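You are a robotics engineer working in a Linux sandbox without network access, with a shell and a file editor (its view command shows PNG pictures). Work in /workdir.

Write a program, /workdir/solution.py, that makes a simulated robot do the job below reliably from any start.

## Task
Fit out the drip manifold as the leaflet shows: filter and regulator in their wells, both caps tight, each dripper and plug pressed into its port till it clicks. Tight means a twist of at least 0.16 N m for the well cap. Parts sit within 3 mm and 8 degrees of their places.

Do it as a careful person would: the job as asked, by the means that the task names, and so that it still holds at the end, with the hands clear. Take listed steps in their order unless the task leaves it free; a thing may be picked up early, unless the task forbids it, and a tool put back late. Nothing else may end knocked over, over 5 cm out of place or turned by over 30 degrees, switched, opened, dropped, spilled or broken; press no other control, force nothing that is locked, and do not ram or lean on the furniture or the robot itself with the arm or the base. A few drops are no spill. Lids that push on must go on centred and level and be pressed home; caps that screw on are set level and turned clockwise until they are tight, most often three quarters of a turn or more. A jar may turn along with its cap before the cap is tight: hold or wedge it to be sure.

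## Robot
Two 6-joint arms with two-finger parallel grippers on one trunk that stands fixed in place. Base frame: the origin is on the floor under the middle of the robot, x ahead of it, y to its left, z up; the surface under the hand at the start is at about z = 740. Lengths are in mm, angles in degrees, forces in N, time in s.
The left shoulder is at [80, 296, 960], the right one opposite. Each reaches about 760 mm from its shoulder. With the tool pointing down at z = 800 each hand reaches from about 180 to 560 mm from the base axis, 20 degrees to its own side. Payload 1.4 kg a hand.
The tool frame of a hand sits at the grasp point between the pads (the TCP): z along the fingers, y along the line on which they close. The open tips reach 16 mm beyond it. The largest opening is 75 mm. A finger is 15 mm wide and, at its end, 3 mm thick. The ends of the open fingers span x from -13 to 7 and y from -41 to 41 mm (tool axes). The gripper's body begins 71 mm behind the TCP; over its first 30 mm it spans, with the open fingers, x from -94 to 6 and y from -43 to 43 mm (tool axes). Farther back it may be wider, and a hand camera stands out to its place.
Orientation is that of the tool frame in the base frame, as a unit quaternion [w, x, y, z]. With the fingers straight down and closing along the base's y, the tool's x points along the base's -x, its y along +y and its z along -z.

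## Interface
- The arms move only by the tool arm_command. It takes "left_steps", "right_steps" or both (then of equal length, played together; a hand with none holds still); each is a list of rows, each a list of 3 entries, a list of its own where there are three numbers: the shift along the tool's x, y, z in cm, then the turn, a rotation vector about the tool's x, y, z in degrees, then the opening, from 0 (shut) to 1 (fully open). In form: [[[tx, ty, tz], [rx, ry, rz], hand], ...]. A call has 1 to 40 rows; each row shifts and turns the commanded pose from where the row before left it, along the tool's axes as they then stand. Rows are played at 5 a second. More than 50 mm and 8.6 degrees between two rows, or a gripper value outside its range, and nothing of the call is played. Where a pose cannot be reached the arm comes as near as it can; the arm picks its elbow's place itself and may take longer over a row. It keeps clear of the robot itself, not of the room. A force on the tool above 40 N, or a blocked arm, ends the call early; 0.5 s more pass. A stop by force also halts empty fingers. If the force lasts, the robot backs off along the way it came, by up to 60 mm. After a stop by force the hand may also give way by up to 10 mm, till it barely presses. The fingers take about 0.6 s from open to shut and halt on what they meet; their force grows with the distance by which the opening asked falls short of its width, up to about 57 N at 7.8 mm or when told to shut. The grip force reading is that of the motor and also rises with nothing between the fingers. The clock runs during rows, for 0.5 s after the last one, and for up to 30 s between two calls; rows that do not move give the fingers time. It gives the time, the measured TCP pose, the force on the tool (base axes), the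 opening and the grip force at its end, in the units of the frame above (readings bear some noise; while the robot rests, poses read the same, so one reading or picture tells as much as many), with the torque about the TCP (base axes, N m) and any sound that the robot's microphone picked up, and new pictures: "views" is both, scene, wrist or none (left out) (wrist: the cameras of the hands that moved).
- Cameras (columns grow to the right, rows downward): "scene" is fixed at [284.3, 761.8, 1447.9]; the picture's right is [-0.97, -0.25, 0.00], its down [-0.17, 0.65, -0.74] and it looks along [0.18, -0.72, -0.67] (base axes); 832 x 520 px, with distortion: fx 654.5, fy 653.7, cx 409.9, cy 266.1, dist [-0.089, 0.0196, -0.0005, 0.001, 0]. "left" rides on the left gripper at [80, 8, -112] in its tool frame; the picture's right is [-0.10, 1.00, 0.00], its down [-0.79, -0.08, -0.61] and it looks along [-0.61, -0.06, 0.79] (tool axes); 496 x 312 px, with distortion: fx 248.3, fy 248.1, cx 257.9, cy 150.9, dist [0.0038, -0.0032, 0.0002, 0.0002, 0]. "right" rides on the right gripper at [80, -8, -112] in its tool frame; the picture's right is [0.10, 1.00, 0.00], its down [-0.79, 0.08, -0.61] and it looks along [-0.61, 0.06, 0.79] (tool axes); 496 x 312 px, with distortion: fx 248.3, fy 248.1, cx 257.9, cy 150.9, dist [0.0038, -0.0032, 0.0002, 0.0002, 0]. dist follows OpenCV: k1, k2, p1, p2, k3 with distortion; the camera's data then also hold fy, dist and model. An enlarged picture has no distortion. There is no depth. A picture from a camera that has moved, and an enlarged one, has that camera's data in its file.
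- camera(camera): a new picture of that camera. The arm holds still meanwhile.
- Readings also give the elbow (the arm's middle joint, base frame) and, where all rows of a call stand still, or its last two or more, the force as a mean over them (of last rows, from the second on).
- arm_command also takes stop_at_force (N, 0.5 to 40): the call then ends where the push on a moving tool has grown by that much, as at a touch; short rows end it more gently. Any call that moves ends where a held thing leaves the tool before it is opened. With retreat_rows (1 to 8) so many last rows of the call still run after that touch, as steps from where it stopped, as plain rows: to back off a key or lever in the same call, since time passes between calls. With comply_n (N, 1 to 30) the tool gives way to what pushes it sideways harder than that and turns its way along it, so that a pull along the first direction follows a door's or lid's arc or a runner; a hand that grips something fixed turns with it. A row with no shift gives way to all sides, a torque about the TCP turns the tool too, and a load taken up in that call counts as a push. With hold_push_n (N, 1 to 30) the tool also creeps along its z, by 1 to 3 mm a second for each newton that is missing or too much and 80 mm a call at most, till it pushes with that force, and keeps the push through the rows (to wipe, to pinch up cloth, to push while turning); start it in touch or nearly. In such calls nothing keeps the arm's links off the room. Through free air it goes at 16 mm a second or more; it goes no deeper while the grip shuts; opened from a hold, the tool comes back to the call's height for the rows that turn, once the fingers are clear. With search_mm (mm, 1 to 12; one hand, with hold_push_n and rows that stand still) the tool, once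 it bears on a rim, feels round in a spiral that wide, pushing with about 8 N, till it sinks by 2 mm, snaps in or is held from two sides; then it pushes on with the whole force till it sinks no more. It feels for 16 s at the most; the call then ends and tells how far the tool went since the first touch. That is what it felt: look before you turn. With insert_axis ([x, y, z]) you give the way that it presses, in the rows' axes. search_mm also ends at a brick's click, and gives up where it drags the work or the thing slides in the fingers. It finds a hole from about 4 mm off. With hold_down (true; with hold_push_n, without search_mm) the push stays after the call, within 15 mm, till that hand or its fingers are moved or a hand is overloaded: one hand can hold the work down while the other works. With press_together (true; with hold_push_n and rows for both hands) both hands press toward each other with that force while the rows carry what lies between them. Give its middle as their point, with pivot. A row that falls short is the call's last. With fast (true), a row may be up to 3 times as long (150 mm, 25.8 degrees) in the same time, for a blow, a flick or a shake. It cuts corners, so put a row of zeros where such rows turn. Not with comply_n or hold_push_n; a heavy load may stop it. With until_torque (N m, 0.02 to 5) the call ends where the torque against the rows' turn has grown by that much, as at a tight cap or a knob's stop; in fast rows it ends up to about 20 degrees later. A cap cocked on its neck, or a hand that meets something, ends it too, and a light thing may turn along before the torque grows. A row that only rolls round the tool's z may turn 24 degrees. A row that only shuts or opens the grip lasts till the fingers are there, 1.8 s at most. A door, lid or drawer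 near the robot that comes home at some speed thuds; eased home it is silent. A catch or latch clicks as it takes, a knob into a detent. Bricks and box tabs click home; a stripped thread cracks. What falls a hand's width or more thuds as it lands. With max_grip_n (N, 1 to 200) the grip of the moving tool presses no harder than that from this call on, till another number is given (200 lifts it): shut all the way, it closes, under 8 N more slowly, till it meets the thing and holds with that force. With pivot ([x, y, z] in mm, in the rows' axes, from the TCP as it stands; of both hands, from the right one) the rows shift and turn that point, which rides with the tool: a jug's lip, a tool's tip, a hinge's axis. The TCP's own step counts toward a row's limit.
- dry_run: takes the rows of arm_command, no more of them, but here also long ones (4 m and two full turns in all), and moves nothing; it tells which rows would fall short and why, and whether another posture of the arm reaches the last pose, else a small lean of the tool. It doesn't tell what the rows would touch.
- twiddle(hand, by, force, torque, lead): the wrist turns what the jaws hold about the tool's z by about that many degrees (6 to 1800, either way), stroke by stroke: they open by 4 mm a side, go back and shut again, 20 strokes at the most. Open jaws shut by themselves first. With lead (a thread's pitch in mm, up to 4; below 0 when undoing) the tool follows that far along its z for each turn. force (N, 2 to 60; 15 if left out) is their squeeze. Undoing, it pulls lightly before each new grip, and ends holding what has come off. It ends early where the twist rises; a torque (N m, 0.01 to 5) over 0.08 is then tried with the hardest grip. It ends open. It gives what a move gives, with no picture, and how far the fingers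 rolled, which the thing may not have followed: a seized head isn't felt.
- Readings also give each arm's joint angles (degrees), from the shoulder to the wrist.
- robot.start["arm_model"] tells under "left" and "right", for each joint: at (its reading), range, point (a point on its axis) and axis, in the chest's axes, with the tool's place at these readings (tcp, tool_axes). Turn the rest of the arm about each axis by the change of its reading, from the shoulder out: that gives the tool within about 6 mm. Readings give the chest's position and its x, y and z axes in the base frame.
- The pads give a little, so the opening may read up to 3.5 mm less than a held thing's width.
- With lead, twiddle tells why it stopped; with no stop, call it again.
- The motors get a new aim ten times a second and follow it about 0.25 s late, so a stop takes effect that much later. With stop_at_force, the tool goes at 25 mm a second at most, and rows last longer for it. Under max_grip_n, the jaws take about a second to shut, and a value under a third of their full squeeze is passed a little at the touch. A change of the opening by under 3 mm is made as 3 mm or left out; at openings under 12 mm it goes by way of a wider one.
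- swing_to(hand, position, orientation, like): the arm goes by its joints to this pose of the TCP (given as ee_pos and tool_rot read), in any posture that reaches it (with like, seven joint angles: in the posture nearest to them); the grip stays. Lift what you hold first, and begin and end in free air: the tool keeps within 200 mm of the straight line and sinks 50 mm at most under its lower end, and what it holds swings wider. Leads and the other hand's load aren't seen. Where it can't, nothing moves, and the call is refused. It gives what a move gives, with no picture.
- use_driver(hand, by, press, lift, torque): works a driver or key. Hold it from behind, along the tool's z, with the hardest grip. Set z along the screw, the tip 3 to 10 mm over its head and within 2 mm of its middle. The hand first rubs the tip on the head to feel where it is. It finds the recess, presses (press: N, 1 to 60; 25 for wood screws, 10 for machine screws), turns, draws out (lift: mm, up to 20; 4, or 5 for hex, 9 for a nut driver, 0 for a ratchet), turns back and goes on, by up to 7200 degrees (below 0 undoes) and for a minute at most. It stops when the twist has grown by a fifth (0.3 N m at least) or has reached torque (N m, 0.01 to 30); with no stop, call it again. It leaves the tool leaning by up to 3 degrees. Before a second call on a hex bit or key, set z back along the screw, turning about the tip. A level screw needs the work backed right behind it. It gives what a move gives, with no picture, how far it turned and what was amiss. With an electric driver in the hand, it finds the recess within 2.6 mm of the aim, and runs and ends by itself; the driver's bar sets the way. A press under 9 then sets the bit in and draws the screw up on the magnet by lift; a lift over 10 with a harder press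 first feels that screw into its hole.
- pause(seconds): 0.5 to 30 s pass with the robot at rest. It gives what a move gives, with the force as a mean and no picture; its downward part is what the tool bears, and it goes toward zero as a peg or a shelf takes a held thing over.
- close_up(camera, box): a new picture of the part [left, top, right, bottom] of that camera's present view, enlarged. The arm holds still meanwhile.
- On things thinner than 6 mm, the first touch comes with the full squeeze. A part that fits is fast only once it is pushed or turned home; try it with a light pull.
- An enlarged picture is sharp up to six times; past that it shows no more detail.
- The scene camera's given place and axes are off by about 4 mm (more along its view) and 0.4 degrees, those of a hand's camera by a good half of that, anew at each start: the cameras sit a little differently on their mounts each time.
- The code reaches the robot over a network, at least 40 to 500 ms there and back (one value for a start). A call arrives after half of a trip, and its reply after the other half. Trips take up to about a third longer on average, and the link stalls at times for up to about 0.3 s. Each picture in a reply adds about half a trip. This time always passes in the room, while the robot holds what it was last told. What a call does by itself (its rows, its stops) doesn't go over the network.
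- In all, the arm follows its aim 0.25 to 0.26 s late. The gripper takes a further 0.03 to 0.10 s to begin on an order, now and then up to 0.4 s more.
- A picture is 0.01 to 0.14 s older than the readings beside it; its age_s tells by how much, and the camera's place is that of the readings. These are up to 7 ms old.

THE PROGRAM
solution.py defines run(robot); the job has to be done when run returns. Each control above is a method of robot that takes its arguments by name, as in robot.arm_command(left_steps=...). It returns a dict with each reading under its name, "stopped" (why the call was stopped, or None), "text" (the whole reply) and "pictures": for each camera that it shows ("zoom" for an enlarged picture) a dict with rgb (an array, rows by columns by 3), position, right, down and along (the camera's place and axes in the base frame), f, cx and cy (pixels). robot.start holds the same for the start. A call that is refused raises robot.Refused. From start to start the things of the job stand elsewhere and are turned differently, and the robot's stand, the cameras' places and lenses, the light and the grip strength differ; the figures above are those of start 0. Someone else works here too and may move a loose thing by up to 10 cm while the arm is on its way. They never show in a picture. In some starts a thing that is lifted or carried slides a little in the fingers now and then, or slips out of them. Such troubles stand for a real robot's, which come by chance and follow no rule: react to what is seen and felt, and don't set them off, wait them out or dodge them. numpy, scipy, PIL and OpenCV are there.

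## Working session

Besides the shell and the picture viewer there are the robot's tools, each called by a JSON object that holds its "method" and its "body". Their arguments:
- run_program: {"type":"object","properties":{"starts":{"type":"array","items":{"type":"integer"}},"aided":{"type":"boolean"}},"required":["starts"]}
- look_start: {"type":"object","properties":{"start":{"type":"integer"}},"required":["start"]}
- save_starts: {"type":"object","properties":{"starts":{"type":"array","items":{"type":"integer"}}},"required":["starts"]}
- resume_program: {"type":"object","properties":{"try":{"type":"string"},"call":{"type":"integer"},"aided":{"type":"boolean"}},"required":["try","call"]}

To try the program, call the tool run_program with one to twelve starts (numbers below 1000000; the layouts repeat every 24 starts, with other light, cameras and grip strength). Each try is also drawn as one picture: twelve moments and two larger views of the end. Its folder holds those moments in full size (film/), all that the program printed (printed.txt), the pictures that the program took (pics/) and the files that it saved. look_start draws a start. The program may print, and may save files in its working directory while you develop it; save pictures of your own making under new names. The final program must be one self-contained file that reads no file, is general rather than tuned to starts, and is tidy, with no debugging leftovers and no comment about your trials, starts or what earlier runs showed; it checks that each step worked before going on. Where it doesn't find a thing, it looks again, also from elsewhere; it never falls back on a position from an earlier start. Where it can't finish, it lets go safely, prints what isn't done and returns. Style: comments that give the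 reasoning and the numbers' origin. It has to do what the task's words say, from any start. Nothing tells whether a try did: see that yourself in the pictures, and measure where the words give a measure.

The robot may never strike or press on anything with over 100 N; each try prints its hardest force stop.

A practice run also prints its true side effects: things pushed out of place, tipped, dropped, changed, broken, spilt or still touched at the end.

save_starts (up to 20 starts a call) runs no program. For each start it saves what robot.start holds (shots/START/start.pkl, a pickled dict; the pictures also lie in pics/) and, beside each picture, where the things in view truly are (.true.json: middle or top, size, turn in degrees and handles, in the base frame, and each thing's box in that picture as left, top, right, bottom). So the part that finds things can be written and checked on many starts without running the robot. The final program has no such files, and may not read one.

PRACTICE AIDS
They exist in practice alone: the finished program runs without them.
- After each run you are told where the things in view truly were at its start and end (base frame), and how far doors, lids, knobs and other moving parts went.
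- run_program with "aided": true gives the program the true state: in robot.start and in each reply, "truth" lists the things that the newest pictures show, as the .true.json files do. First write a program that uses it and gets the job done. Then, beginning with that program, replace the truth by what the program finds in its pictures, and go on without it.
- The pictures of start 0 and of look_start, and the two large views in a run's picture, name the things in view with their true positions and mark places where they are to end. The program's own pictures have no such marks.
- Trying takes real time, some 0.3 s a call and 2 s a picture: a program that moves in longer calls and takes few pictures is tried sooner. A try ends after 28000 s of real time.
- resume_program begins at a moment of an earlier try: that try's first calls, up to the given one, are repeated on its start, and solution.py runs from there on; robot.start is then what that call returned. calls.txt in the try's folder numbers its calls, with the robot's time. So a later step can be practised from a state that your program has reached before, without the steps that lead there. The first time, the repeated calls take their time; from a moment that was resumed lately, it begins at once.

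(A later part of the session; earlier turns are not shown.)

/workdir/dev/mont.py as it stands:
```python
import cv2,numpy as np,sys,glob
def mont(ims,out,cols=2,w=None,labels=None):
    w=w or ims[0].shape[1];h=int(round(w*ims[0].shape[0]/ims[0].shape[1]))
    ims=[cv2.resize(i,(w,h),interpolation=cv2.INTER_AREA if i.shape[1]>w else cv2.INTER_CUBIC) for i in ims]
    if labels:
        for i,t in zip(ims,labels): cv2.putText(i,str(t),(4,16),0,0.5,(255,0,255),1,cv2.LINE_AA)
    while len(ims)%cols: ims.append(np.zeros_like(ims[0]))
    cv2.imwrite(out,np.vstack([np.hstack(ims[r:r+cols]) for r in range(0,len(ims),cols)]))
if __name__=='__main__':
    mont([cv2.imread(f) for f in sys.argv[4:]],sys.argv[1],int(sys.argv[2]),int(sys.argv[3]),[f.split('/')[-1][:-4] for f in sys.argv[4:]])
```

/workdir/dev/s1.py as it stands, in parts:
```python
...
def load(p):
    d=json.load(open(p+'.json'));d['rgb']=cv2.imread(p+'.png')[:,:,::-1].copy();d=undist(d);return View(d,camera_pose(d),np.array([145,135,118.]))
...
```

{"method": "run_program", "body": {"starts": [120,122,124,126,128,130,132,134,136,138,140,142]}}

```text
start 120: the program ran to its end; ended at 2194 s after 1298 calls; force stops 0; side effects: none; picture: runs/032_start120/film.png
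truly, at the start (base frame, mm): mesh filter middle [575.0, 145.0, 767.0], turned -97.0 degrees; pressure regulator middle [356.0, 163.0, 767.0], turned 32.0 degrees; well cap middle [468.0, 322.0, 756.0], turned -89.0 degrees; well cap middle [294.0, 281.0, 756.0], turned -178.0 degrees; red dripper middle [347.0, 9.0, 751.0], turned -76.0 degrees; blue dripper middle [361.0, 77.0, 751.0], turned 53.0 degrees; blanking plug middle [398.0, -41.0, 749.0], turned -164.0 degrees; green dripper middle [349.0, -55.0, 751.0], turned 92.0 degrees; green dripper middle [640.0, -232.0, 751.0], turned 83.0 degrees; blanking plug middle [534.0, -101.0, 749.0], turned 73.0 degrees; red dripper middle [543.0, -279.0, 751.0], turned 90.0 degrees; blue dripper middle [623.0, -17.0, 751.0], turned -165.0 degrees; dripper block middle [490.0, -180.0, 749.0], turned -90.0 degrees
truly, at the end (base frame, mm): mesh filter middle [480.0, 217.0, 794.0], turned -134.0 degrees; pressure regulator middle [479.0, 145.0, 793.0], turned 99.0 degrees; well cap middle [480.0, 218.0, 810.0], turned -75.0 degrees; well cap middle [480.0, 145.0, 810.0], turned -120.0 degrees; red dripper middle [506.0, -8.0, 796.0], turned -74.0 degrees; blue dripper middle [454.0, 36.0, 796.0], turned 170.0 degrees; blanking plug middle [506.0, 36.0, 793.0], turned 166.0 degrees; green dripper middle [454.0, -52.0, 796.0], turned -168.0 degrees; green dripper middle [506.0, 80.0, 796.0], turned 156.0 degrees; blanking plug middle [454.0, -8.0, 793.0], turned 168.0 degrees; red dripper middle [454.0, 80.0, 796.0], turned -163.0 degrees; blue dripper middle [506.0, -52.0, 796.0], turned 167.0 degrees
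Trying again: the plug doesn't go in
All parts are fitted.

start 122: the program ran to its end; ended at 1820 s after 1032 calls; force stops 0; side effects: none; picture: runs/032_start122/film.png
truly, at the start (base frame, mm): mesh filter middle [315.0, 261.0, 767.0], turned -33.0 degrees; pressure regulator middle [711.0, 261.0, 767.0], turned 127.0 degrees; well cap middle [591.0, 66.0, 756.0], turned -156.0 degrees; well cap middle [265.0, -15.0, 756.0], turned 12.0 degrees; red dripper middle [552.0, -440.0, 751.0], turned 133.0 degrees; blue dripper middle [557.0, -247.0, 751.0], turned -5.0 degrees; blanking plug middle [591.0, -45.0, 749.0], turned 75.0 degrees; green dripper middle [352.0, -44.0, 751.0], turned 79.0 degrees; green dripper middle [339.0, -347.0, 751.0], turned -31.0 degrees; blanking plug middle [602.0, -106.0, 749.0], turned -128.0 degrees; red dripper middle [349.0, -91.0, 751.0], turned 56.0 degrees; blue dripper middle [594.0, -412.0, 751.0], turned -11.0 degrees; dripper block middle [490.0, -330.0, 749.0], turned -90.0 degrees
truly, at the end (base frame, mm): mesh filter middle [480.0, 68.0, 794.0], turned 108.0 degrees; pressure regulator middle [480.0, -5.0, 793.0], turned 70.0 degrees; well cap middle [480.0, -5.0, 810.0], turned -170.0 degrees; well cap middle [480.0, 68.0, 810.0], turned 102.0 degrees; red dripper middle [506.0, -158.0, 796.0], turned -88.0 degrees; blue dripper middle [506.0, -202.0, 796.0], turned 161.0 degrees; blanking plug middle [506.0, -114.0, 793.0], turned 177.0 degrees; green dripper middle [506.0, -70.0, 796.0], turned -167.0 degrees; green dripper middle [454.0, -202.0, 796.0], turned 152.0 degrees; blanking plug middle [454.0, -158.0, 793.0], turned 156.0 degrees; red dripper middle [454.0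, -70.0, 796.0], turned -169.0 degrees; blue dripper middle [454.0, -114.0, 796.0], turned 150.0 degrees
All parts are fitted.

start 124: the program ran to its end; ended at 2060 s after 968 calls; force stops 1, the hardest at 40 N; side effects: none; picture: runs/032_start124/film.png
truly, at the start (base frame, mm): mesh filter middle [522.0, -43.0, 767.0], turned 45.0 degrees; pressure regulator middle [648.0, -52.0, 767.0], turned -112.0 degrees; well cap middle [570.0, -386.0, 756.0], turned -83.0 degrees; well cap middle [409.0, -190.0, 756.0], turned -104.0 degrees; red dripper middle [320.0, -625.0, 751.0], turned -175.0 degrees; blue dripper middle [146.0, -519.0, 751.0], turned -122.0 degrees; blanking plug middle [313.0, -186.0, 749.0], turned -142.0 degrees; green dripper middle [212.0, -633.0, 751.0], turned 114.0 degrees; green dripper middle [232.0, -328.0, 751.0], turned -62.0 degrees; blanking plug middle [459.0, -467.0, 749.0], turned 137.0 degrees; red dripper middle [399.0, -587.0, 751.0], turned 110.0 degrees; blue dripper middle [328.0, -471.0, 751.0], turned 114.0 degrees; dripper block middle [255.0, -509.0, 749.0], turned -135.0 degrees
truly, at the end (base frame, mm): mesh filter middle [529.0, -221.0, 794.0], turned 29.0 degrees; pressure regulator middle [477.0, -272.0, 793.0], turned -90.0 degrees; well cap middle [529.0, -221.0, 810.0], turned -121.0 degrees; well cap middle [477.0, -272.0, 810.0], turned -50.0 degrees; red dripper middle [387.0, -399.0, 796.0], turned 38.0 degrees; blue dripper middle [356.0, -430.0, 796.0], turned -120.0 degrees; blanking plug middle [351.0, -362.0, 793.0], turned 120.0 degrees; green dripper middle [320.0, -393.0, 796.0], turned -119.0 degrees; green dripper middle [450.0, -337.0, 796.0], turned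 144.0 degrees; blanking plug middle [419.0, -368.0, 793.0], turned -169.0 degrees; red dripper middle [413.0, -300.0, 796.0], turned 120.0 degrees; blue dripper middle [382.0, -331.0, 796.0], turned 106.0 degrees; dripper block middle [255.0, -509.0, 749.0], turned -135.0 degrees
Trying again: a filter isn't where it was
Trying again: the right arm stopped: stopped in row 2 (right hand): the force on the tool passed its limit at 40 N (the readings are from after the stop); the commanded pose is now the measured one
Trying again: a red dripper isn't where it was
Trying again: the right arm stopped: out of reach
All parts are fitted.

start 126: the program ran to its end; ended at 1701 s after 937 calls; force stops 0; side effects: none; picture: runs/032_start126/film.png
truly, at the start (base frame, mm): mesh filter middle [634.0, 253.0, 767.0], turned -170.0 degrees; pressure regulator middle [396.0, 490.0, 767.0], turned 63.0 degrees; well cap middle [455.0, 386.0, 756.0], turned 167.0 degrees; well cap middle [621.0, 91.0, 756.0], turned -74.0 degrees; red dripper middle [341.0, 115.0, 751.0], turned 132.0 degrees; blue dripper middle [414.0, -293.0, 751.0], turned 165.0 degrees; blanking plug middle [471.0, -308.0, 749.0], turned 7.0 degrees; green dripper middle [634.0, -181.0, 751.0], turned -78.0 degrees; green dripper middle [648.0, -139.0, 751.0], turned -75.0 degrees; blanking plug middle [357.0, -219.0, 749.0], turned -34.0 degrees; red dripper middle [464.0, -99.0, 751.0], turned 65.0 degrees; blue dripper middle [622.0, -241.0, 751.0], turned 163.0 degrees; dripper block middle [490.0, -180.0, 749.0], turned -90.0 degrees
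truly, at the end (base frame, mm): pressure regulator middle [479.0, 145.0, 793.0], turned -42.0 degrees; well cap middle [480.0, 218.0, 810.0], turned 174.0 degrees; well cap middle [480.0, 145.0, 810.0], turned -74.0 degrees; red dripper middle [454.0, 80.0, 796.0], turned -130.0 degrees; blue dripper middle [454.0, 36.0, 796.0], turned 139.0 degrees; blanking plug middle [506.0, 36.0, 793.0], turned -165.0 degrees; green dripper middle [454.0, -52.0, 796.0], turned 144.0 degrees; green dripper middle [506.0, 80.0, 796.0], turned 176.0 degrees; blanking plug middle [454.0, -8.0, 793.0], turned -160.0 degrees; red dripper middle [506.0, -8.0, 796.0], turned -13.0 degrees; blue dripper middle [506.0, -52.0, 796.0], turned -75.0 degrees
Trying again: a red dripper isn't where it was
All parts are fitted.

start 128: the program ran to its end; ended at 1638 s after 949 calls; force stops 0; side effects: none; picture: runs/032_start128/film.png
truly, at the start (base frame, mm): mesh filter middle [520.0, 206.0, 767.0], turned 95.0 degrees; pressure regulator middle [610.0, 78.0, 767.0], turned -91.0 degrees; well cap middle [607.0, -189.0, 756.0], turned 1.0 degrees; well cap middle [587.0, 162.0, 756.0], turned 27.0 degrees; red dripper middle [596.0, -482.0, 751.0], turned -162.0 degrees; blue dripper middle [352.0, -402.0, 751.0], turned 134.0 degrees; blanking plug middle [297.0, -265.0, 749.0], turned 161.0 degrees; green dripper middle [569.0, -95.0, 751.0], turned 159.0 degrees; green dripper middle [436.0, -485.0, 751.0], turned -100.0 degrees; blanking plug middle [492.0, -547.0, 749.0], turned 77.0 degrees; red dripper middle [377.0, -305.0, 751.0], turned -123.0 degrees; blue dripper middle [608.0, -361.0, 751.0], turned 164.0 degrees; dripper block middle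 [490.0, -380.0, 749.0], turned -90.0 degrees
truly, at the end (base frame, mm): pressure regulator middle [479.0, -55.0, 793.0], turned -128.0 degrees; well cap middle [480.0, -55.0, 810.0], turned 12.0 degrees; well cap middle [480.0, 18.0, 810.0], turned 44.0 degrees; red dripper middle [454.0, -120.0, 796.0], turned 151.0 degrees; blue dripper middle [506.0, -252.0, 796.0], turned -94.0 degrees; blanking plug middle [506.0, -164.0, 793.0], turned -179.0 degrees; green dripper middle [506.0, -120.0, 796.0], turned -167.0 degrees; green dripper middle [454.0, -252.0, 796.0], turned 131.0 degrees; blanking plug middle [454.0, -208.0, 793.0], turned -170.0 degrees; red dripper middle [506.0, -208.0, 796.0], turned 158.0 degrees; blue dripper middle [454.0, -164.0, 796.0], turned -108.0 degrees
All parts are fitted.

start 130: the program ran to its end; ended at 2086 s after 951 calls; force stops 0; side effects: none; picture: runs/032_start130/film.png
truly, at the start (base frame, mm): mesh filter middle [460.0, 329.0, 767.0], turned -145.0 degrees; pressure regulator middle [558.0, 104.0, 767.0], turned 67.0 degrees; well cap middle [434.0, 143.0, 756.0], turned -75.0 degrees; well cap middle [574.0, -75.0, 756.0], turned -176.0 degrees; red dripper middle [610.0, -302.0, 751.0], turned -80.0 degrees; blue dripper middle [327.0, -239.0, 751.0], turned 150.0 degrees; blanking plug middle [383.0, -181.0, 749.0], turned 132.0 degrees; green dripper middle [436.0, -495.0, 751.0], turned 122.0 degrees; green dripper middle [331.0, -174.0, 751.0], turned -20.0 degrees; blanking plug middle [718.0, -312.0, 749.0], turned -19.0 degrees; red dripper middle [358.0, -412.0, 751.0], turned -169.0 degrees; blue dripper middle [385.0, -493.0, 751.0], turned -1.0 degrees; dripper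 block middle [490.0, -380.0, 749.0], turned -90.0 degrees
truly, at the end (base frame, mm): mesh filter middle [481.0, 18.0, 793.0], turned -137.0 degrees; pressure regulator middle [481.0, -55.0, 793.0], turned 35.0 degrees; well cap middle [480.0, 18.0, 810.0], turned -145.0 degrees; well cap middle [480.0, -55.0, 810.0], turned -167.0 degrees; red dripper middle [506.0, -208.0, 796.0], turned 167.0 degrees; blue dripper middle [506.0, -252.0, 796.0], turned -92.0 degrees; blanking plug middle [454.0, -208.0, 793.0], turned -119.0 degrees; green dripper middle [454.0, -252.0, 796.0], turned -99.0 degrees; green dripper middle [506.0, -120.0, 796.0], turned -168.0 degrees; blanking plug middle [506.0, -164.0, 793.0], turned 178.0 degrees; red dripper middle [454.0, -120.0, 796.0], turned 143.0 degrees; blue dripper middle [454.0, -164.0, 796.0], turned -131.0 degrees
All parts are fitted.

start 132: the program ran to its end; ended at 2097 s after 1000 calls; force stops 0; side effects: none; picture: runs/032_start132/film.png
truly, at the start (base frame, mm): mesh filter middle [587.0, 178.0, 767.0], turned 151.0 degrees; pressure regulator middle [520.0, 363.0, 767.0], turned -157.0 degrees; well cap middle [358.0, 40.0, 756.0], turned -18.0 degrees; well cap middle [496.0, 303.0, 756.0], turned -56.0 degrees; red dripper middle [326.0, -126.0, 751.0], turned 77.0 degrees; blue dripper middle [345.0, -200.0, 751.0], turned 89.0 degrees; blanking plug middle [622.0, 80.0, 749.0], turned 5.0 degrees; green dripper middle [339.0, -72.0, 751.0], turned -117.0 degrees; green dripper middle [444.0, -283.0, 751.0], turned -5.0 degrees; blanking plug middle [516.0, -313.0, 749.0], turned -148.0 degrees; red dripper middle [651.0, -130.0, 751.0], turned -55.0 degrees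; blue dripper middle [619.0, -199.0, 751.0], turned 32.0 degrees; dripper block middle [490.0, -180.0, 749.0], turned -90.0 degrees
truly, at the end (base frame, mm): mesh filter middle [480.0, 218.0, 793.0], turned 96.0 degrees; pressure regulator middle [480.0, 144.0, 793.0], turned 178.0 degrees; well cap middle [480.0, 218.0, 810.0], turned 4.0 degrees; well cap middle [480.0, 145.0, 810.0], turned -145.0 degrees; red dripper middle [506.0, -8.0, 796.0], turned -169.0 degrees; blue dripper middle [454.0, 36.0, 796.0], turned -111.0 degrees; blanking plug middle [506.0, 36.0, 793.0], turned 133.0 degrees; green dripper middle [454.0, -52.0, 796.0], turned -67.0 degrees; green dripper middle [506.0, 80.0, 796.0], turned 166.0 degrees; blanking plug middle [454.0, -8.0, 793.0], turned -117.0 degrees; red dripper middle [454.0, 80.0, 796.0], turned -64.0 degrees; blue dripper middle [506.0, -52.0, 796.0], turned 170.0 degrees
Trying again: a red dripper isn't where it was
All parts are fitted.

start 134: the program ran to its end; ended at 1955 s after 1007 calls; force stops 1, the hardest at 40 N; side effects: none; picture: runs/032_start134/film.png
truly, at the start (base frame, mm): mesh filter middle [525.0, 295.0, 767.0], turned 143.0 degrees; pressure regulator middle [506.0, 350.0, 767.0], turned 157.0 degrees; well cap middle [343.0, 178.0, 756.0], turned 144.0 degrees; well cap middle [516.0, 489.0, 756.0], turned -14.0 degrees; red dripper middle [636.0, -177.0, 751.0], turned -122.0 degrees; blue dripper middle [328.0, 92.0, 751.0], turned 45.0 degrees; blanking plug middle [311.0, 35.0, 749.0], turned 126.0 degrees; green dripper middle [624.0, 95.0, 751.0], turned 115.0 degrees; green dripper middle [381.0, -99.0, 751.0], turned -146.0 degrees; blanking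 plug middle [625.0, -58.0, 749.0], turned -75.0 degrees; red dripper middle [408.0, -277.0, 751.0], turned 157.0 degrees; blue dripper middle [656.0, 21.0, 751.0], turned -29.0 degrees; dripper block middle [490.0, -180.0, 749.0], turned -90.0 degrees
truly, at the end (base frame, mm): mesh filter middle [480.0, 218.0, 794.0], turned 128.0 degrees; pressure regulator middle [480.0, 145.0, 793.0], turned 131.0 degrees; well cap middle [480.0, 218.0, 810.0], turned 86.0 degrees; well cap middle [480.0, 145.0, 810.0], turned -119.0 degrees; red dripper middle [506.0, -8.0, 796.0], turned -161.0 degrees; blue dripper middle [454.0, 36.0, 796.0], turned -159.0 degrees; blanking plug middle [454.0, -8.0, 793.0], turned -174.0 degrees; green dripper middle [454.0, -52.0, 796.0], turned -162.0 degrees; green dripper middle [506.0, 80.0, 796.0], turned -2.0 degrees; blanking plug middle [506.0, 36.0, 793.0], turned -158.0 degrees; red dripper middle [454.0, 80.0, 796.0], turned 166.0 degrees; blue dripper middle [506.0, -52.0, 796.0], turned 169.0 degrees
Trying again: the left arm stopped: stopped in row 3 (left hand): the force on the tool passed its limit at 40 N (the readings are from after the stop); the commanded pose is now the measured one
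Trying again: a red dripper isn't where it was
Trying again: a green dripper isn't where it was
All parts are fitted.

start 136: the program ran to its end; ended at 1855 s after 967 calls; force stops 0; side effects: none; picture: runs/032_start136/film.png
truly, at the start (base frame, mm): mesh filter middle [333.0, 154.0, 767.0], turned 35.0 degrees; pressure regulator middle [641.0, 286.0, 767.0], turned -45.0 degrees; well cap middle [380.0, 279.0, 756.0], turned 113.0 degrees; well cap middle [420.0, 490.0, 756.0], turned 45.0 degrees; red dripper middle [652.0, -190.0, 751.0], turned -5.0 degrees; blue dripper middle [328.0, -141.0, 751.0], turned 108.0 degrees; blanking plug middle [299.0, 0.0, 749.0], turned -136.0 degrees; green dripper middle [581.0, -71.0, 751.0], turned -41.0 degrees; green dripper middle [525.0, -319.0, 751.0], turned 19.0 degrees; red dripper middle [364.0, -237.0, 751.0], turned -129.0 degrees; blue dripper middle [341.0, -297.0, 751.0], turned -89.0 degrees; dripper block middle [490.0, -230.0, 749.0], turned -90.0 degrees
truly, at the end (base frame, mm): mesh filter middle [479.0, 168.0, 793.0], turned 118.0 degrees; pressure regulator middle [479.0, 95.0, 793.0], turned -37.0 degrees; well cap middle [480.0, 95.0, 810.0], turned 163.0 degrees; well cap middle [480.0, 168.0, 810.0], turned -62.0 degrees; red dripper middle [506.0, -58.0, 796.0], turned 166.0 degrees; blue dripper middle [454.0, -14.0, 796.0], turned -162.0 degrees; blanking plug middle [454.0, -58.0, 793.0], turned 174.0 degrees; green dripper middle [506.0, 30.0, 796.0], turned -161.0 degrees; green dripper middle [454.0, -102.0, 796.0], turned 153.0 degrees; blanking plug middle [506.0, -14.0, 793.0], turned 162.0 degrees; red dripper middle [454.0, 30.0, 796.0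], turned 150.0 degrees; blue dripper middle [506.0, -102.0, 796.0], turned 170.0 degrees
Trying again: the right arm stopped: stopped in row 1 (right hand): the held thing left the tool; the commanded pose is now the measured one
All parts are fitted.

start 138: the program ran to its end; ended at 1821 s after 966 calls; force stops 0; side effects: none; picture: runs/032_start138/film.png
truly, at the start (base frame, mm): mesh filter middle [298.0, 123.0, 767.0], turned -154.0 degrees; pressure regulator middle [470.0, 301.0, 767.0], turned 128.0 degrees; well cap middle [582.0, 308.0, 756.0], turned -66.0 degrees; well cap middle [292.0, 316.0, 756.0], turned 171.0 degrees; red dripper middle [624.0, -190.0, 751.0], turned -91.0 degrees; blue dripper middle [589.0, 87.0, 751.0], turned -33.0 degrees; blanking plug middle [454.0, -160.0, 749.0], turned 165.0 degrees; green dripper middle [349.0, -103.0, 751.0], turned -144.0 degrees; green dripper middle [592.0, -311.0, 751.0], turned -64.0 degrees; blanking plug middle [649.0, -33.0, 749.0], turned 83.0 degrees; red dripper middle [346.0, -218.0, 751.0], turned -177.0 degrees; blue dripper middle [364.0, -53.0, 751.0], turned -136.0 degrees; dripper block middle [490.0, -230.0, 749.0], turned -90.0 degrees
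truly, at the end (base frame, mm): mesh filter middle [480.0, 169.0, 793.0], turned -54.0 degrees; pressure regulator middle [480.0, 96.0, 793.0], turned 46.0 degrees; well cap middle [480.0, 95.0, 810.0], turned -133.0 degrees; well cap middle [480.0, 168.0, 810.0], turned 65.0 degrees; red dripper middle [506.0, -58.0, 796.0], turned -169.0 degrees; blue dripper middle [506.0, -102.0, 796.0], turned 165.0 degrees; blanking plug middle [454.0, -58.0, 793.0], turned -170.0 degrees; green dripper middle [454.0, -102.0, 796.0], turned -84.0 degrees; green dripper middle [506.0, 30.0, 796.0], turned -163.0 degrees; blanking plug middle [506.0, -14.0, 793.0], turned 169.0 degrees; red dripper middle [454.0, 30.0, 796.0], turned 153.0 degrees; blue dripper middle [454.0, -14.0, 796.0], turned 172.0 degrees
Trying again: a cap isn't where it was
All parts are fitted.

start 140: the program ran to its end; ended at 1936 s after 1076 calls; force stops 0; side effects: none; picture: runs/032_start140/film.png
truly, at the start (base frame, mm): mesh filter middle [441.0, 356.0, 767.0], turned -12.0 degrees; pressure regulator middle [424.0, 215.0, 767.0], turned 92.0 degrees; well cap middle [577.0, 346.0, 756.0], turned 141.0 degrees; well cap middle [629.0, 128.0, 756.0], turned -67.0 degrees; red dripper middle [598.0, -16.0, 751.0], turned -31.0 degrees; blue dripper middle [618.0, -251.0, 751.0], turned 115.0 degrees; blanking plug middle [256.0, -316.0, 749.0], turned -78.0 degrees; green dripper middle [627.0, -332.0, 751.0], turned 65.0 degrees; green dripper middle [337.0, -85.0, 751.0], turned 152.0 degrees; blanking plug middle [496.0, -372.0, 749.0], turned -116.0 degrees; red dripper middle [605.0, -124.0, 751.0], turned 126.0 degrees; blue dripper middle [341.0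, -252.0, 751.0], turned -148.0 degrees; dripper block middle [490.0, -280.0, 749.0], turned -90.0 degrees
truly, at the end (base frame, mm): mesh filter middle [481.0, 117.0, 793.0], turned 10.0 degrees; pressure regulator middle [480.0, 45.0, 793.0], turned 16.0 degrees; well cap middle [480.0, 45.0, 810.0], turned 88.0 degrees; well cap middle [480.0, 118.0, 810.0], turned -25.0 degrees; red dripper middle [454.0, -20.0, 796.0], turned 155.0 degrees; blue dripper middle [454.0, -64.0, 796.0], turned -99.0 degrees; blanking plug middle [506.0, -64.0, 793.0], turned -179.0 degrees; green dripper middle [454.0, -152.0, 796.0], turned -78.0 degrees; green dripper middle [506.0, -20.0, 796.0], turned -172.0 degrees; blanking plug middle [454.0, -108.0, 793.0], turned 177.0 degrees; red dripper middle [506.0, -108.0, 796.0], turned -117.0 degrees; blue dripper middle [506.0, -152.0, 796.0], turned -90.0 degrees
All parts are fitted.

start 142: the program ran to its end; ended at 1981 s after 961 calls; force stops 0; side effects: none; picture: runs/032_start142/film.png
truly, at the start (base frame, mm): mesh filter middle [466.0, -49.0, 767.0], turned 162.0 degrees; pressure regulator middle [427.0, -80.0, 767.0], turned -102.0 degrees; well cap middle [539.0, -179.0, 756.0], turned -3.0 degrees; well cap middle [726.0, -253.0, 756.0], turned 57.0 degrees; red dripper middle [117.0, -594.0, 751.0], turned -21.0 degrees; blue dripper middle [246.0, -448.0, 751.0], turned -30.0 degrees; blanking plug middle [233.0, -315.0, 749.0], turned 69.0 degrees; green dripper middle [304.0, -655.0, 751.0], turned 168.0 degrees; blanking plug middle [500.0, -469.0, 749.0], turned 49.0 degrees; red dripper middle [432.0, -446.0, 751.0], turned -76.0 degrees; blue dripper middle [412.0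, -501.0, 751.0], turned -167.0 degrees; dripper block middle [219.0, -544.0, 749.0], turned -135.0 degrees
truly, at the end (base frame, mm): mesh filter middle [494.0, -257.0, 794.0], turned 116.0 degrees; pressure regulator middle [441.0, -307.0, 793.0], turned -105.0 degrees; well cap middle [442.0, -308.0, 810.0], turned -108.0 degrees; well cap middle [494.0, -256.0, 810.0], turned 79.0 degrees; red dripper middle [378.0, -335.0, 796.0], turned 121.0 degrees; blue dripper middle [321.0, -465.0, 796.0], turned -161.0 degrees; blanking plug middle [383.0, -403.0, 793.0], turned -110.0 degrees; green dripper middle [284.0, -429.0, 796.0], turned -128.0 degrees; green dripper middle [414.0, -372.0, 796.0], turned -94.0 degrees; blanking plug middle [315.0, -397.0, 793.0], turned 123.0 degrees; red dripper middle [352.0, -434.0, 796.0], turned -123.0 degrees; blue dripper middle [346.0, -366.0, 796.0], turned 119.0 degrees; dripper block middle [219.0, -544.0, 749.0], turned -135.0 degrees
All parts are fitted.
```

```bash
cd /workdir && cmp solution.py v/final_a.py && echo same; ls runs/032_start120; head -c 1200 runs/032_start120/calls.txt; echo; for r in runs/032_start*; do echo $r $(grep -c -i -E "snap|click" $r/calls.txt) $(grep -c -i -E "thud|crack|pop" $r/calls.txt); done
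```

```text
same
calls.txt
film
film.png
pics
printed.txt
solution.py
1 0.8 s swing_to
2 6.4 s arm_command
3 7.2 s swing_to
4 12.8 s arm_command
5 12.8 s close_up
6 13.3 s close_up
7 15.1 s close_up
8 16.1 s close_up
9 16.8 s close_up
10 17.2 s close_up
11 20.1 s close_up
12 23.4 s close_up
13 24.4 s close_up
14 25.5 s close_up
15 27.8 s close_up
16 29.4 s close_up
17 31.2 s close_up
18 32.9 s close_up
19 34.7 s close_up
20 36.4 s close_up
21 38.1 s close_up
22 38.6 s close_up
23 40.8 s close_up
24 41.8 s close_up
25 51.5 s arm_command
26 54.3 s arm_command
27 54.4 s close_up
28 59.6 s arm_command
29 59.7 s close_up
30 63.8 s arm_command
31 63.8 s close_up
32 67.9 s arm_command
33 67.9 s close_up
34 73.8 s arm_command
35 73.9 s close_up
36 80.5 s arm_command
37 80.6 s close_up
38 92.6 s arm_command
39 98.2 s arm_command
40 98.3 s close_up
41 104.3 s arm_command
42 104.4 s close_up
43 108.8 s arm_command
44 108.9 s close_up
45 113.4 s arm_command
46 113.4 s close_up
47 118.1 s arm_command
48 118.2 s close_up
49 123.7 s arm_command
50 123.8 s close_up
51 160.4 s arm_command
52 160.5 s close_up
53 160.7 s close_up
54 163.2 s arm_command
55 164.4 s arm_command
56 165.6 s arm_command
57 167.6 s arm_command
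58 168.8 s arm_command
59 171.0 s arm_command
60 
runs/032_start120 0 0
runs/032_start122 0 0
runs/032_start124 0 0
runs/032_start126 0 0
runs/032_start128 0 0
runs/032_start130 0 0
runs/032_start132 0 0
runs/032_start134 0 0
runs/032_start136 0 0
runs/032_start138 0 0
runs/032_start140 0 0
runs/032_start142 0 0
```

View /workdir/runs/032_start120/film.png

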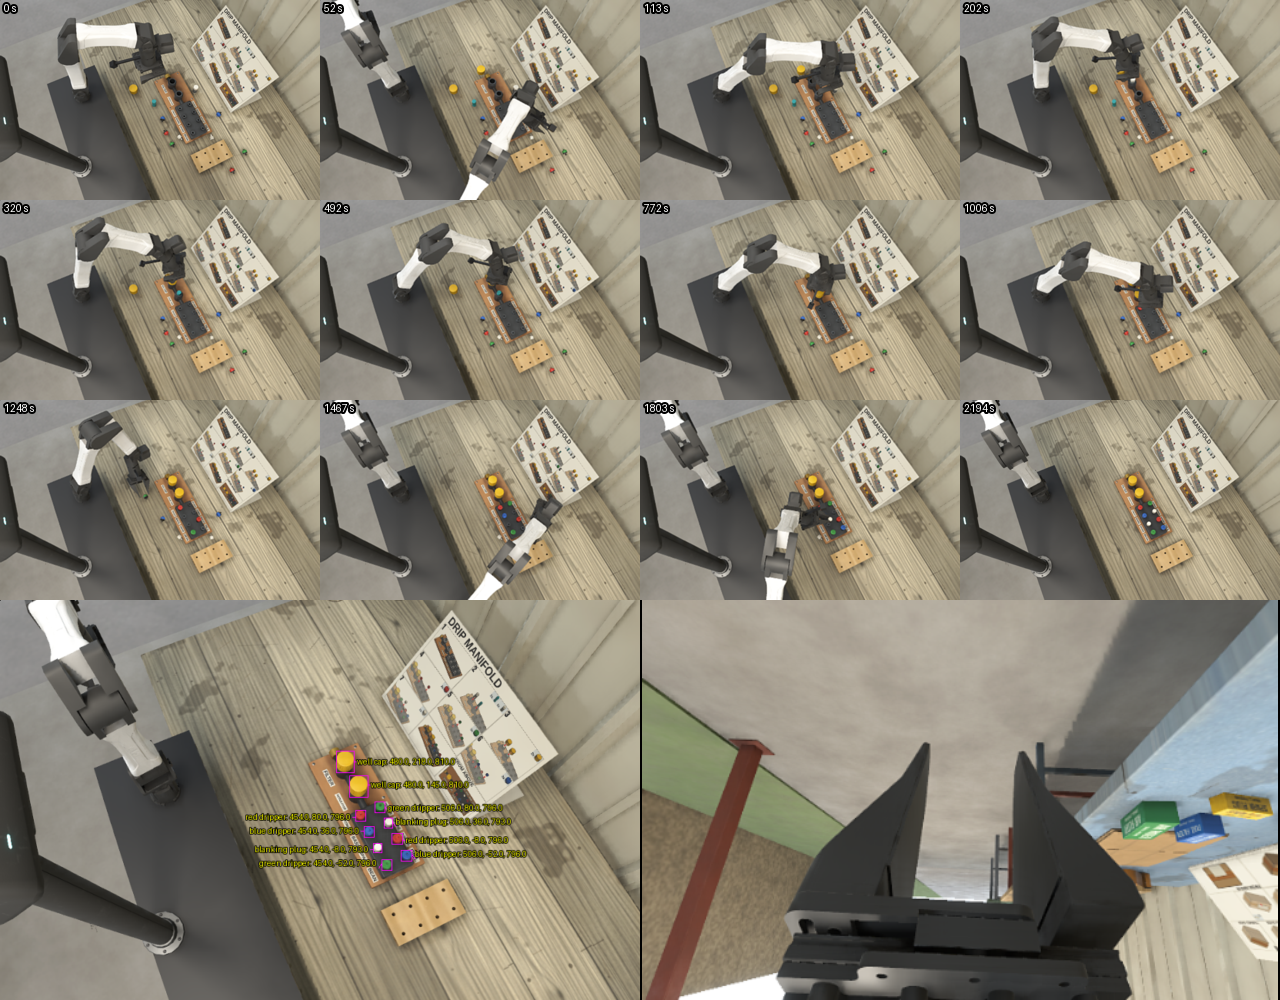

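```bash
cd /workdir && python - <<'EOF'
import glob,json
calls=[l.split() for l in open('runs/032_start120/calls.txt') if l[0].isdigit()]
cu=[(int(c[0]),float(c[1])) for c in calls if c[3]=='close_up']
z=sorted(glob.glob('runs/032_start120/pics/*_zoom.png'),key=lambda f:int(f.split('/')[-1].split('_')[0]))
print(len(cu),len(z))
for (c,t),f in zip(cu,z):
    if t>1560:
        d=json.load(open(f[:-3]+'json'));print(c,t,f.split('/')[-1][:4],[round(x) for x in d['position']],round(d['f']),end=' | ')
EOF
```

```text
191 191
886 1562.8 945_ [411, -114, 940] 455 | 888 1575.0 947_ [501, -244, 840] 489 | 889 1575.2 948_ [502, -244, 839] 577 | 897 1591.1 956_ [502, -242, 840] 967 | 900 1599.6 959_ [428, 14, 960] 991 | 901 1601.0 960_ [428, 14, 960] 339 | 910 1611.2 969_ [419, 12, 937] 991 | 911 1612.4 970_ [419, 12, 937] 297 | 915 1617.3 974_ [421, 16, 956] 991 | 916 1618.5 975_ [421, 16, 956] 338 | 923 1626.0 983_ [420, 14, 936] 991 | 924 1627.3 984_ [420, 14, 936] 293 | 928 1632.3 988_ [422, 12, 953] 991 | 929 1633.6 989_ [422, 12, 953] 330 | 952 1659.4 1012 [418, 16, 935] 991 | 953 1660.6 1013 [418, 16, 935] 291 | 957 1665.5 1017 [424, 12, 951] 991 | 958 1666.7 1018 [423, 12, 951] 320 | 961 1670.0 1021 [423, 12, 951] 979 | 962 1671.3 1022 [423, 12, 951] 328 | 973 1683.5 1033 [421, 14, 936] 991 | 974 1684.8 1034 [421, 14, 936] 292 | 978 1689.6 1038 [426, 12, 954] 991 | 979 1691.0 1039 [426, 12, 954] 328 | 987 1700.0 1047 [419, 15, 935] 991 | 988 1701.2 1048 [419, 15, 936] 293 | 992 1706.1 1052 [420, 14, 953] 991 | 993 1707.3 1053 [420, 14, 953] 329 | 1009 1725.6 1070 [420, 11, 936] 991 | 1010 1726.8 1071 [420, 11, 936] 291 | 1014 1731.8 1075 [421, 14, 948] 991 | 1015 1733.0 1076 [421, 14, 948] 318 | 1030 1750.3 1091 [422, 13, 946] 994 | 1031 1751.5 1092 [422, 13, 946] 312 | 1059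 1783.4 1120 [423, 13, 939] 991 | 1060 1784.6 1121 [423, 13, 939] 299 | 1064 1789.6 1125 [424, 12, 949] 994 | 1065 1790.8 1126 [424, 12, 949] 322 | 1073 1799.1 1134 [422, 12, 938] 1002 | 1074 1800.3 1135 [422, 12, 938] 293 | 1078 1805.1 1140 [424, 13, 953] 1002 | 1081 1809.5 1143 [408, 20, 951] 955 | 1082 1810.7 1144 [408, 20, 952] 345 | 1088 1818.3 1150 [409, 20, 952] 955 | 1089 1819.4 1151 [409, 20, 952] 345 | 1093 1824.0 1155 [404, 25, 982] 955 | 1101 1840.7 1163 [352, -115, 847] 634 | 1106 1873.8 1168 [333, 48, 939] 773 | 1115 1887.4 1177 [329, 50, 933] 978 | 1118 1896.2 1180 [312, 10, 789] 963 | 1119 1897.4 1181 [312, 10, 789] 358 | 1134 1916.9 1197 [314, 12, 795] 942 | 1135 1918.1 1198 [314, 12, 795] 365 | 1160 1948.6 1223 [315, 7, 796] 942 | 1161 1949.8 1224 [315, 6, 796] 334 | 1202 1999.1 1266 [314, 11, 772] 942 | 1203 2000.3 1267 [314, 11, 772] 375 | 1211 2024.3 1275 [379, -76, 966] 496 | 1226 2044.5 1290 [379, -77, 952] 437 | 1231 2077.5 1295 [253, -2, 793] 434 | 1232 2077.8 1296 [253, -2, 793] 560 | 1240 2092.6 1304 [262, -1, 806] 943 | 1251 2110.6 1316 [289, 440, 840] 632 | 1253 2123.5 1318 [396, 375, 938] 781 | 1261 2136.1 1326 [403, 378, 937] 926 | 1264 2144.5 1329 [366, 57, 832] 919 | 1265 2145.7 1330 [366, 57, 831] 379 | 1271 2152.3 1336 [362, 54, 807] 390 | 1277 2161.3 1342 [410, 95, 952] 499 | 1297 2186.0 1362 [402, 96, 949] 443 | 
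```

```bash
cd /workdir && rm -f v/a.jpg && P=runs/032_start120/pics; python dev/mont.py v/a.jpg 4 470 $(for n in 948 956 959 960 969 970 974 983 984 1012 1013 1033 1034 1047 1091 1134; do echo $P/${n}_zoom.png; done)
```

```text
(no output)
```

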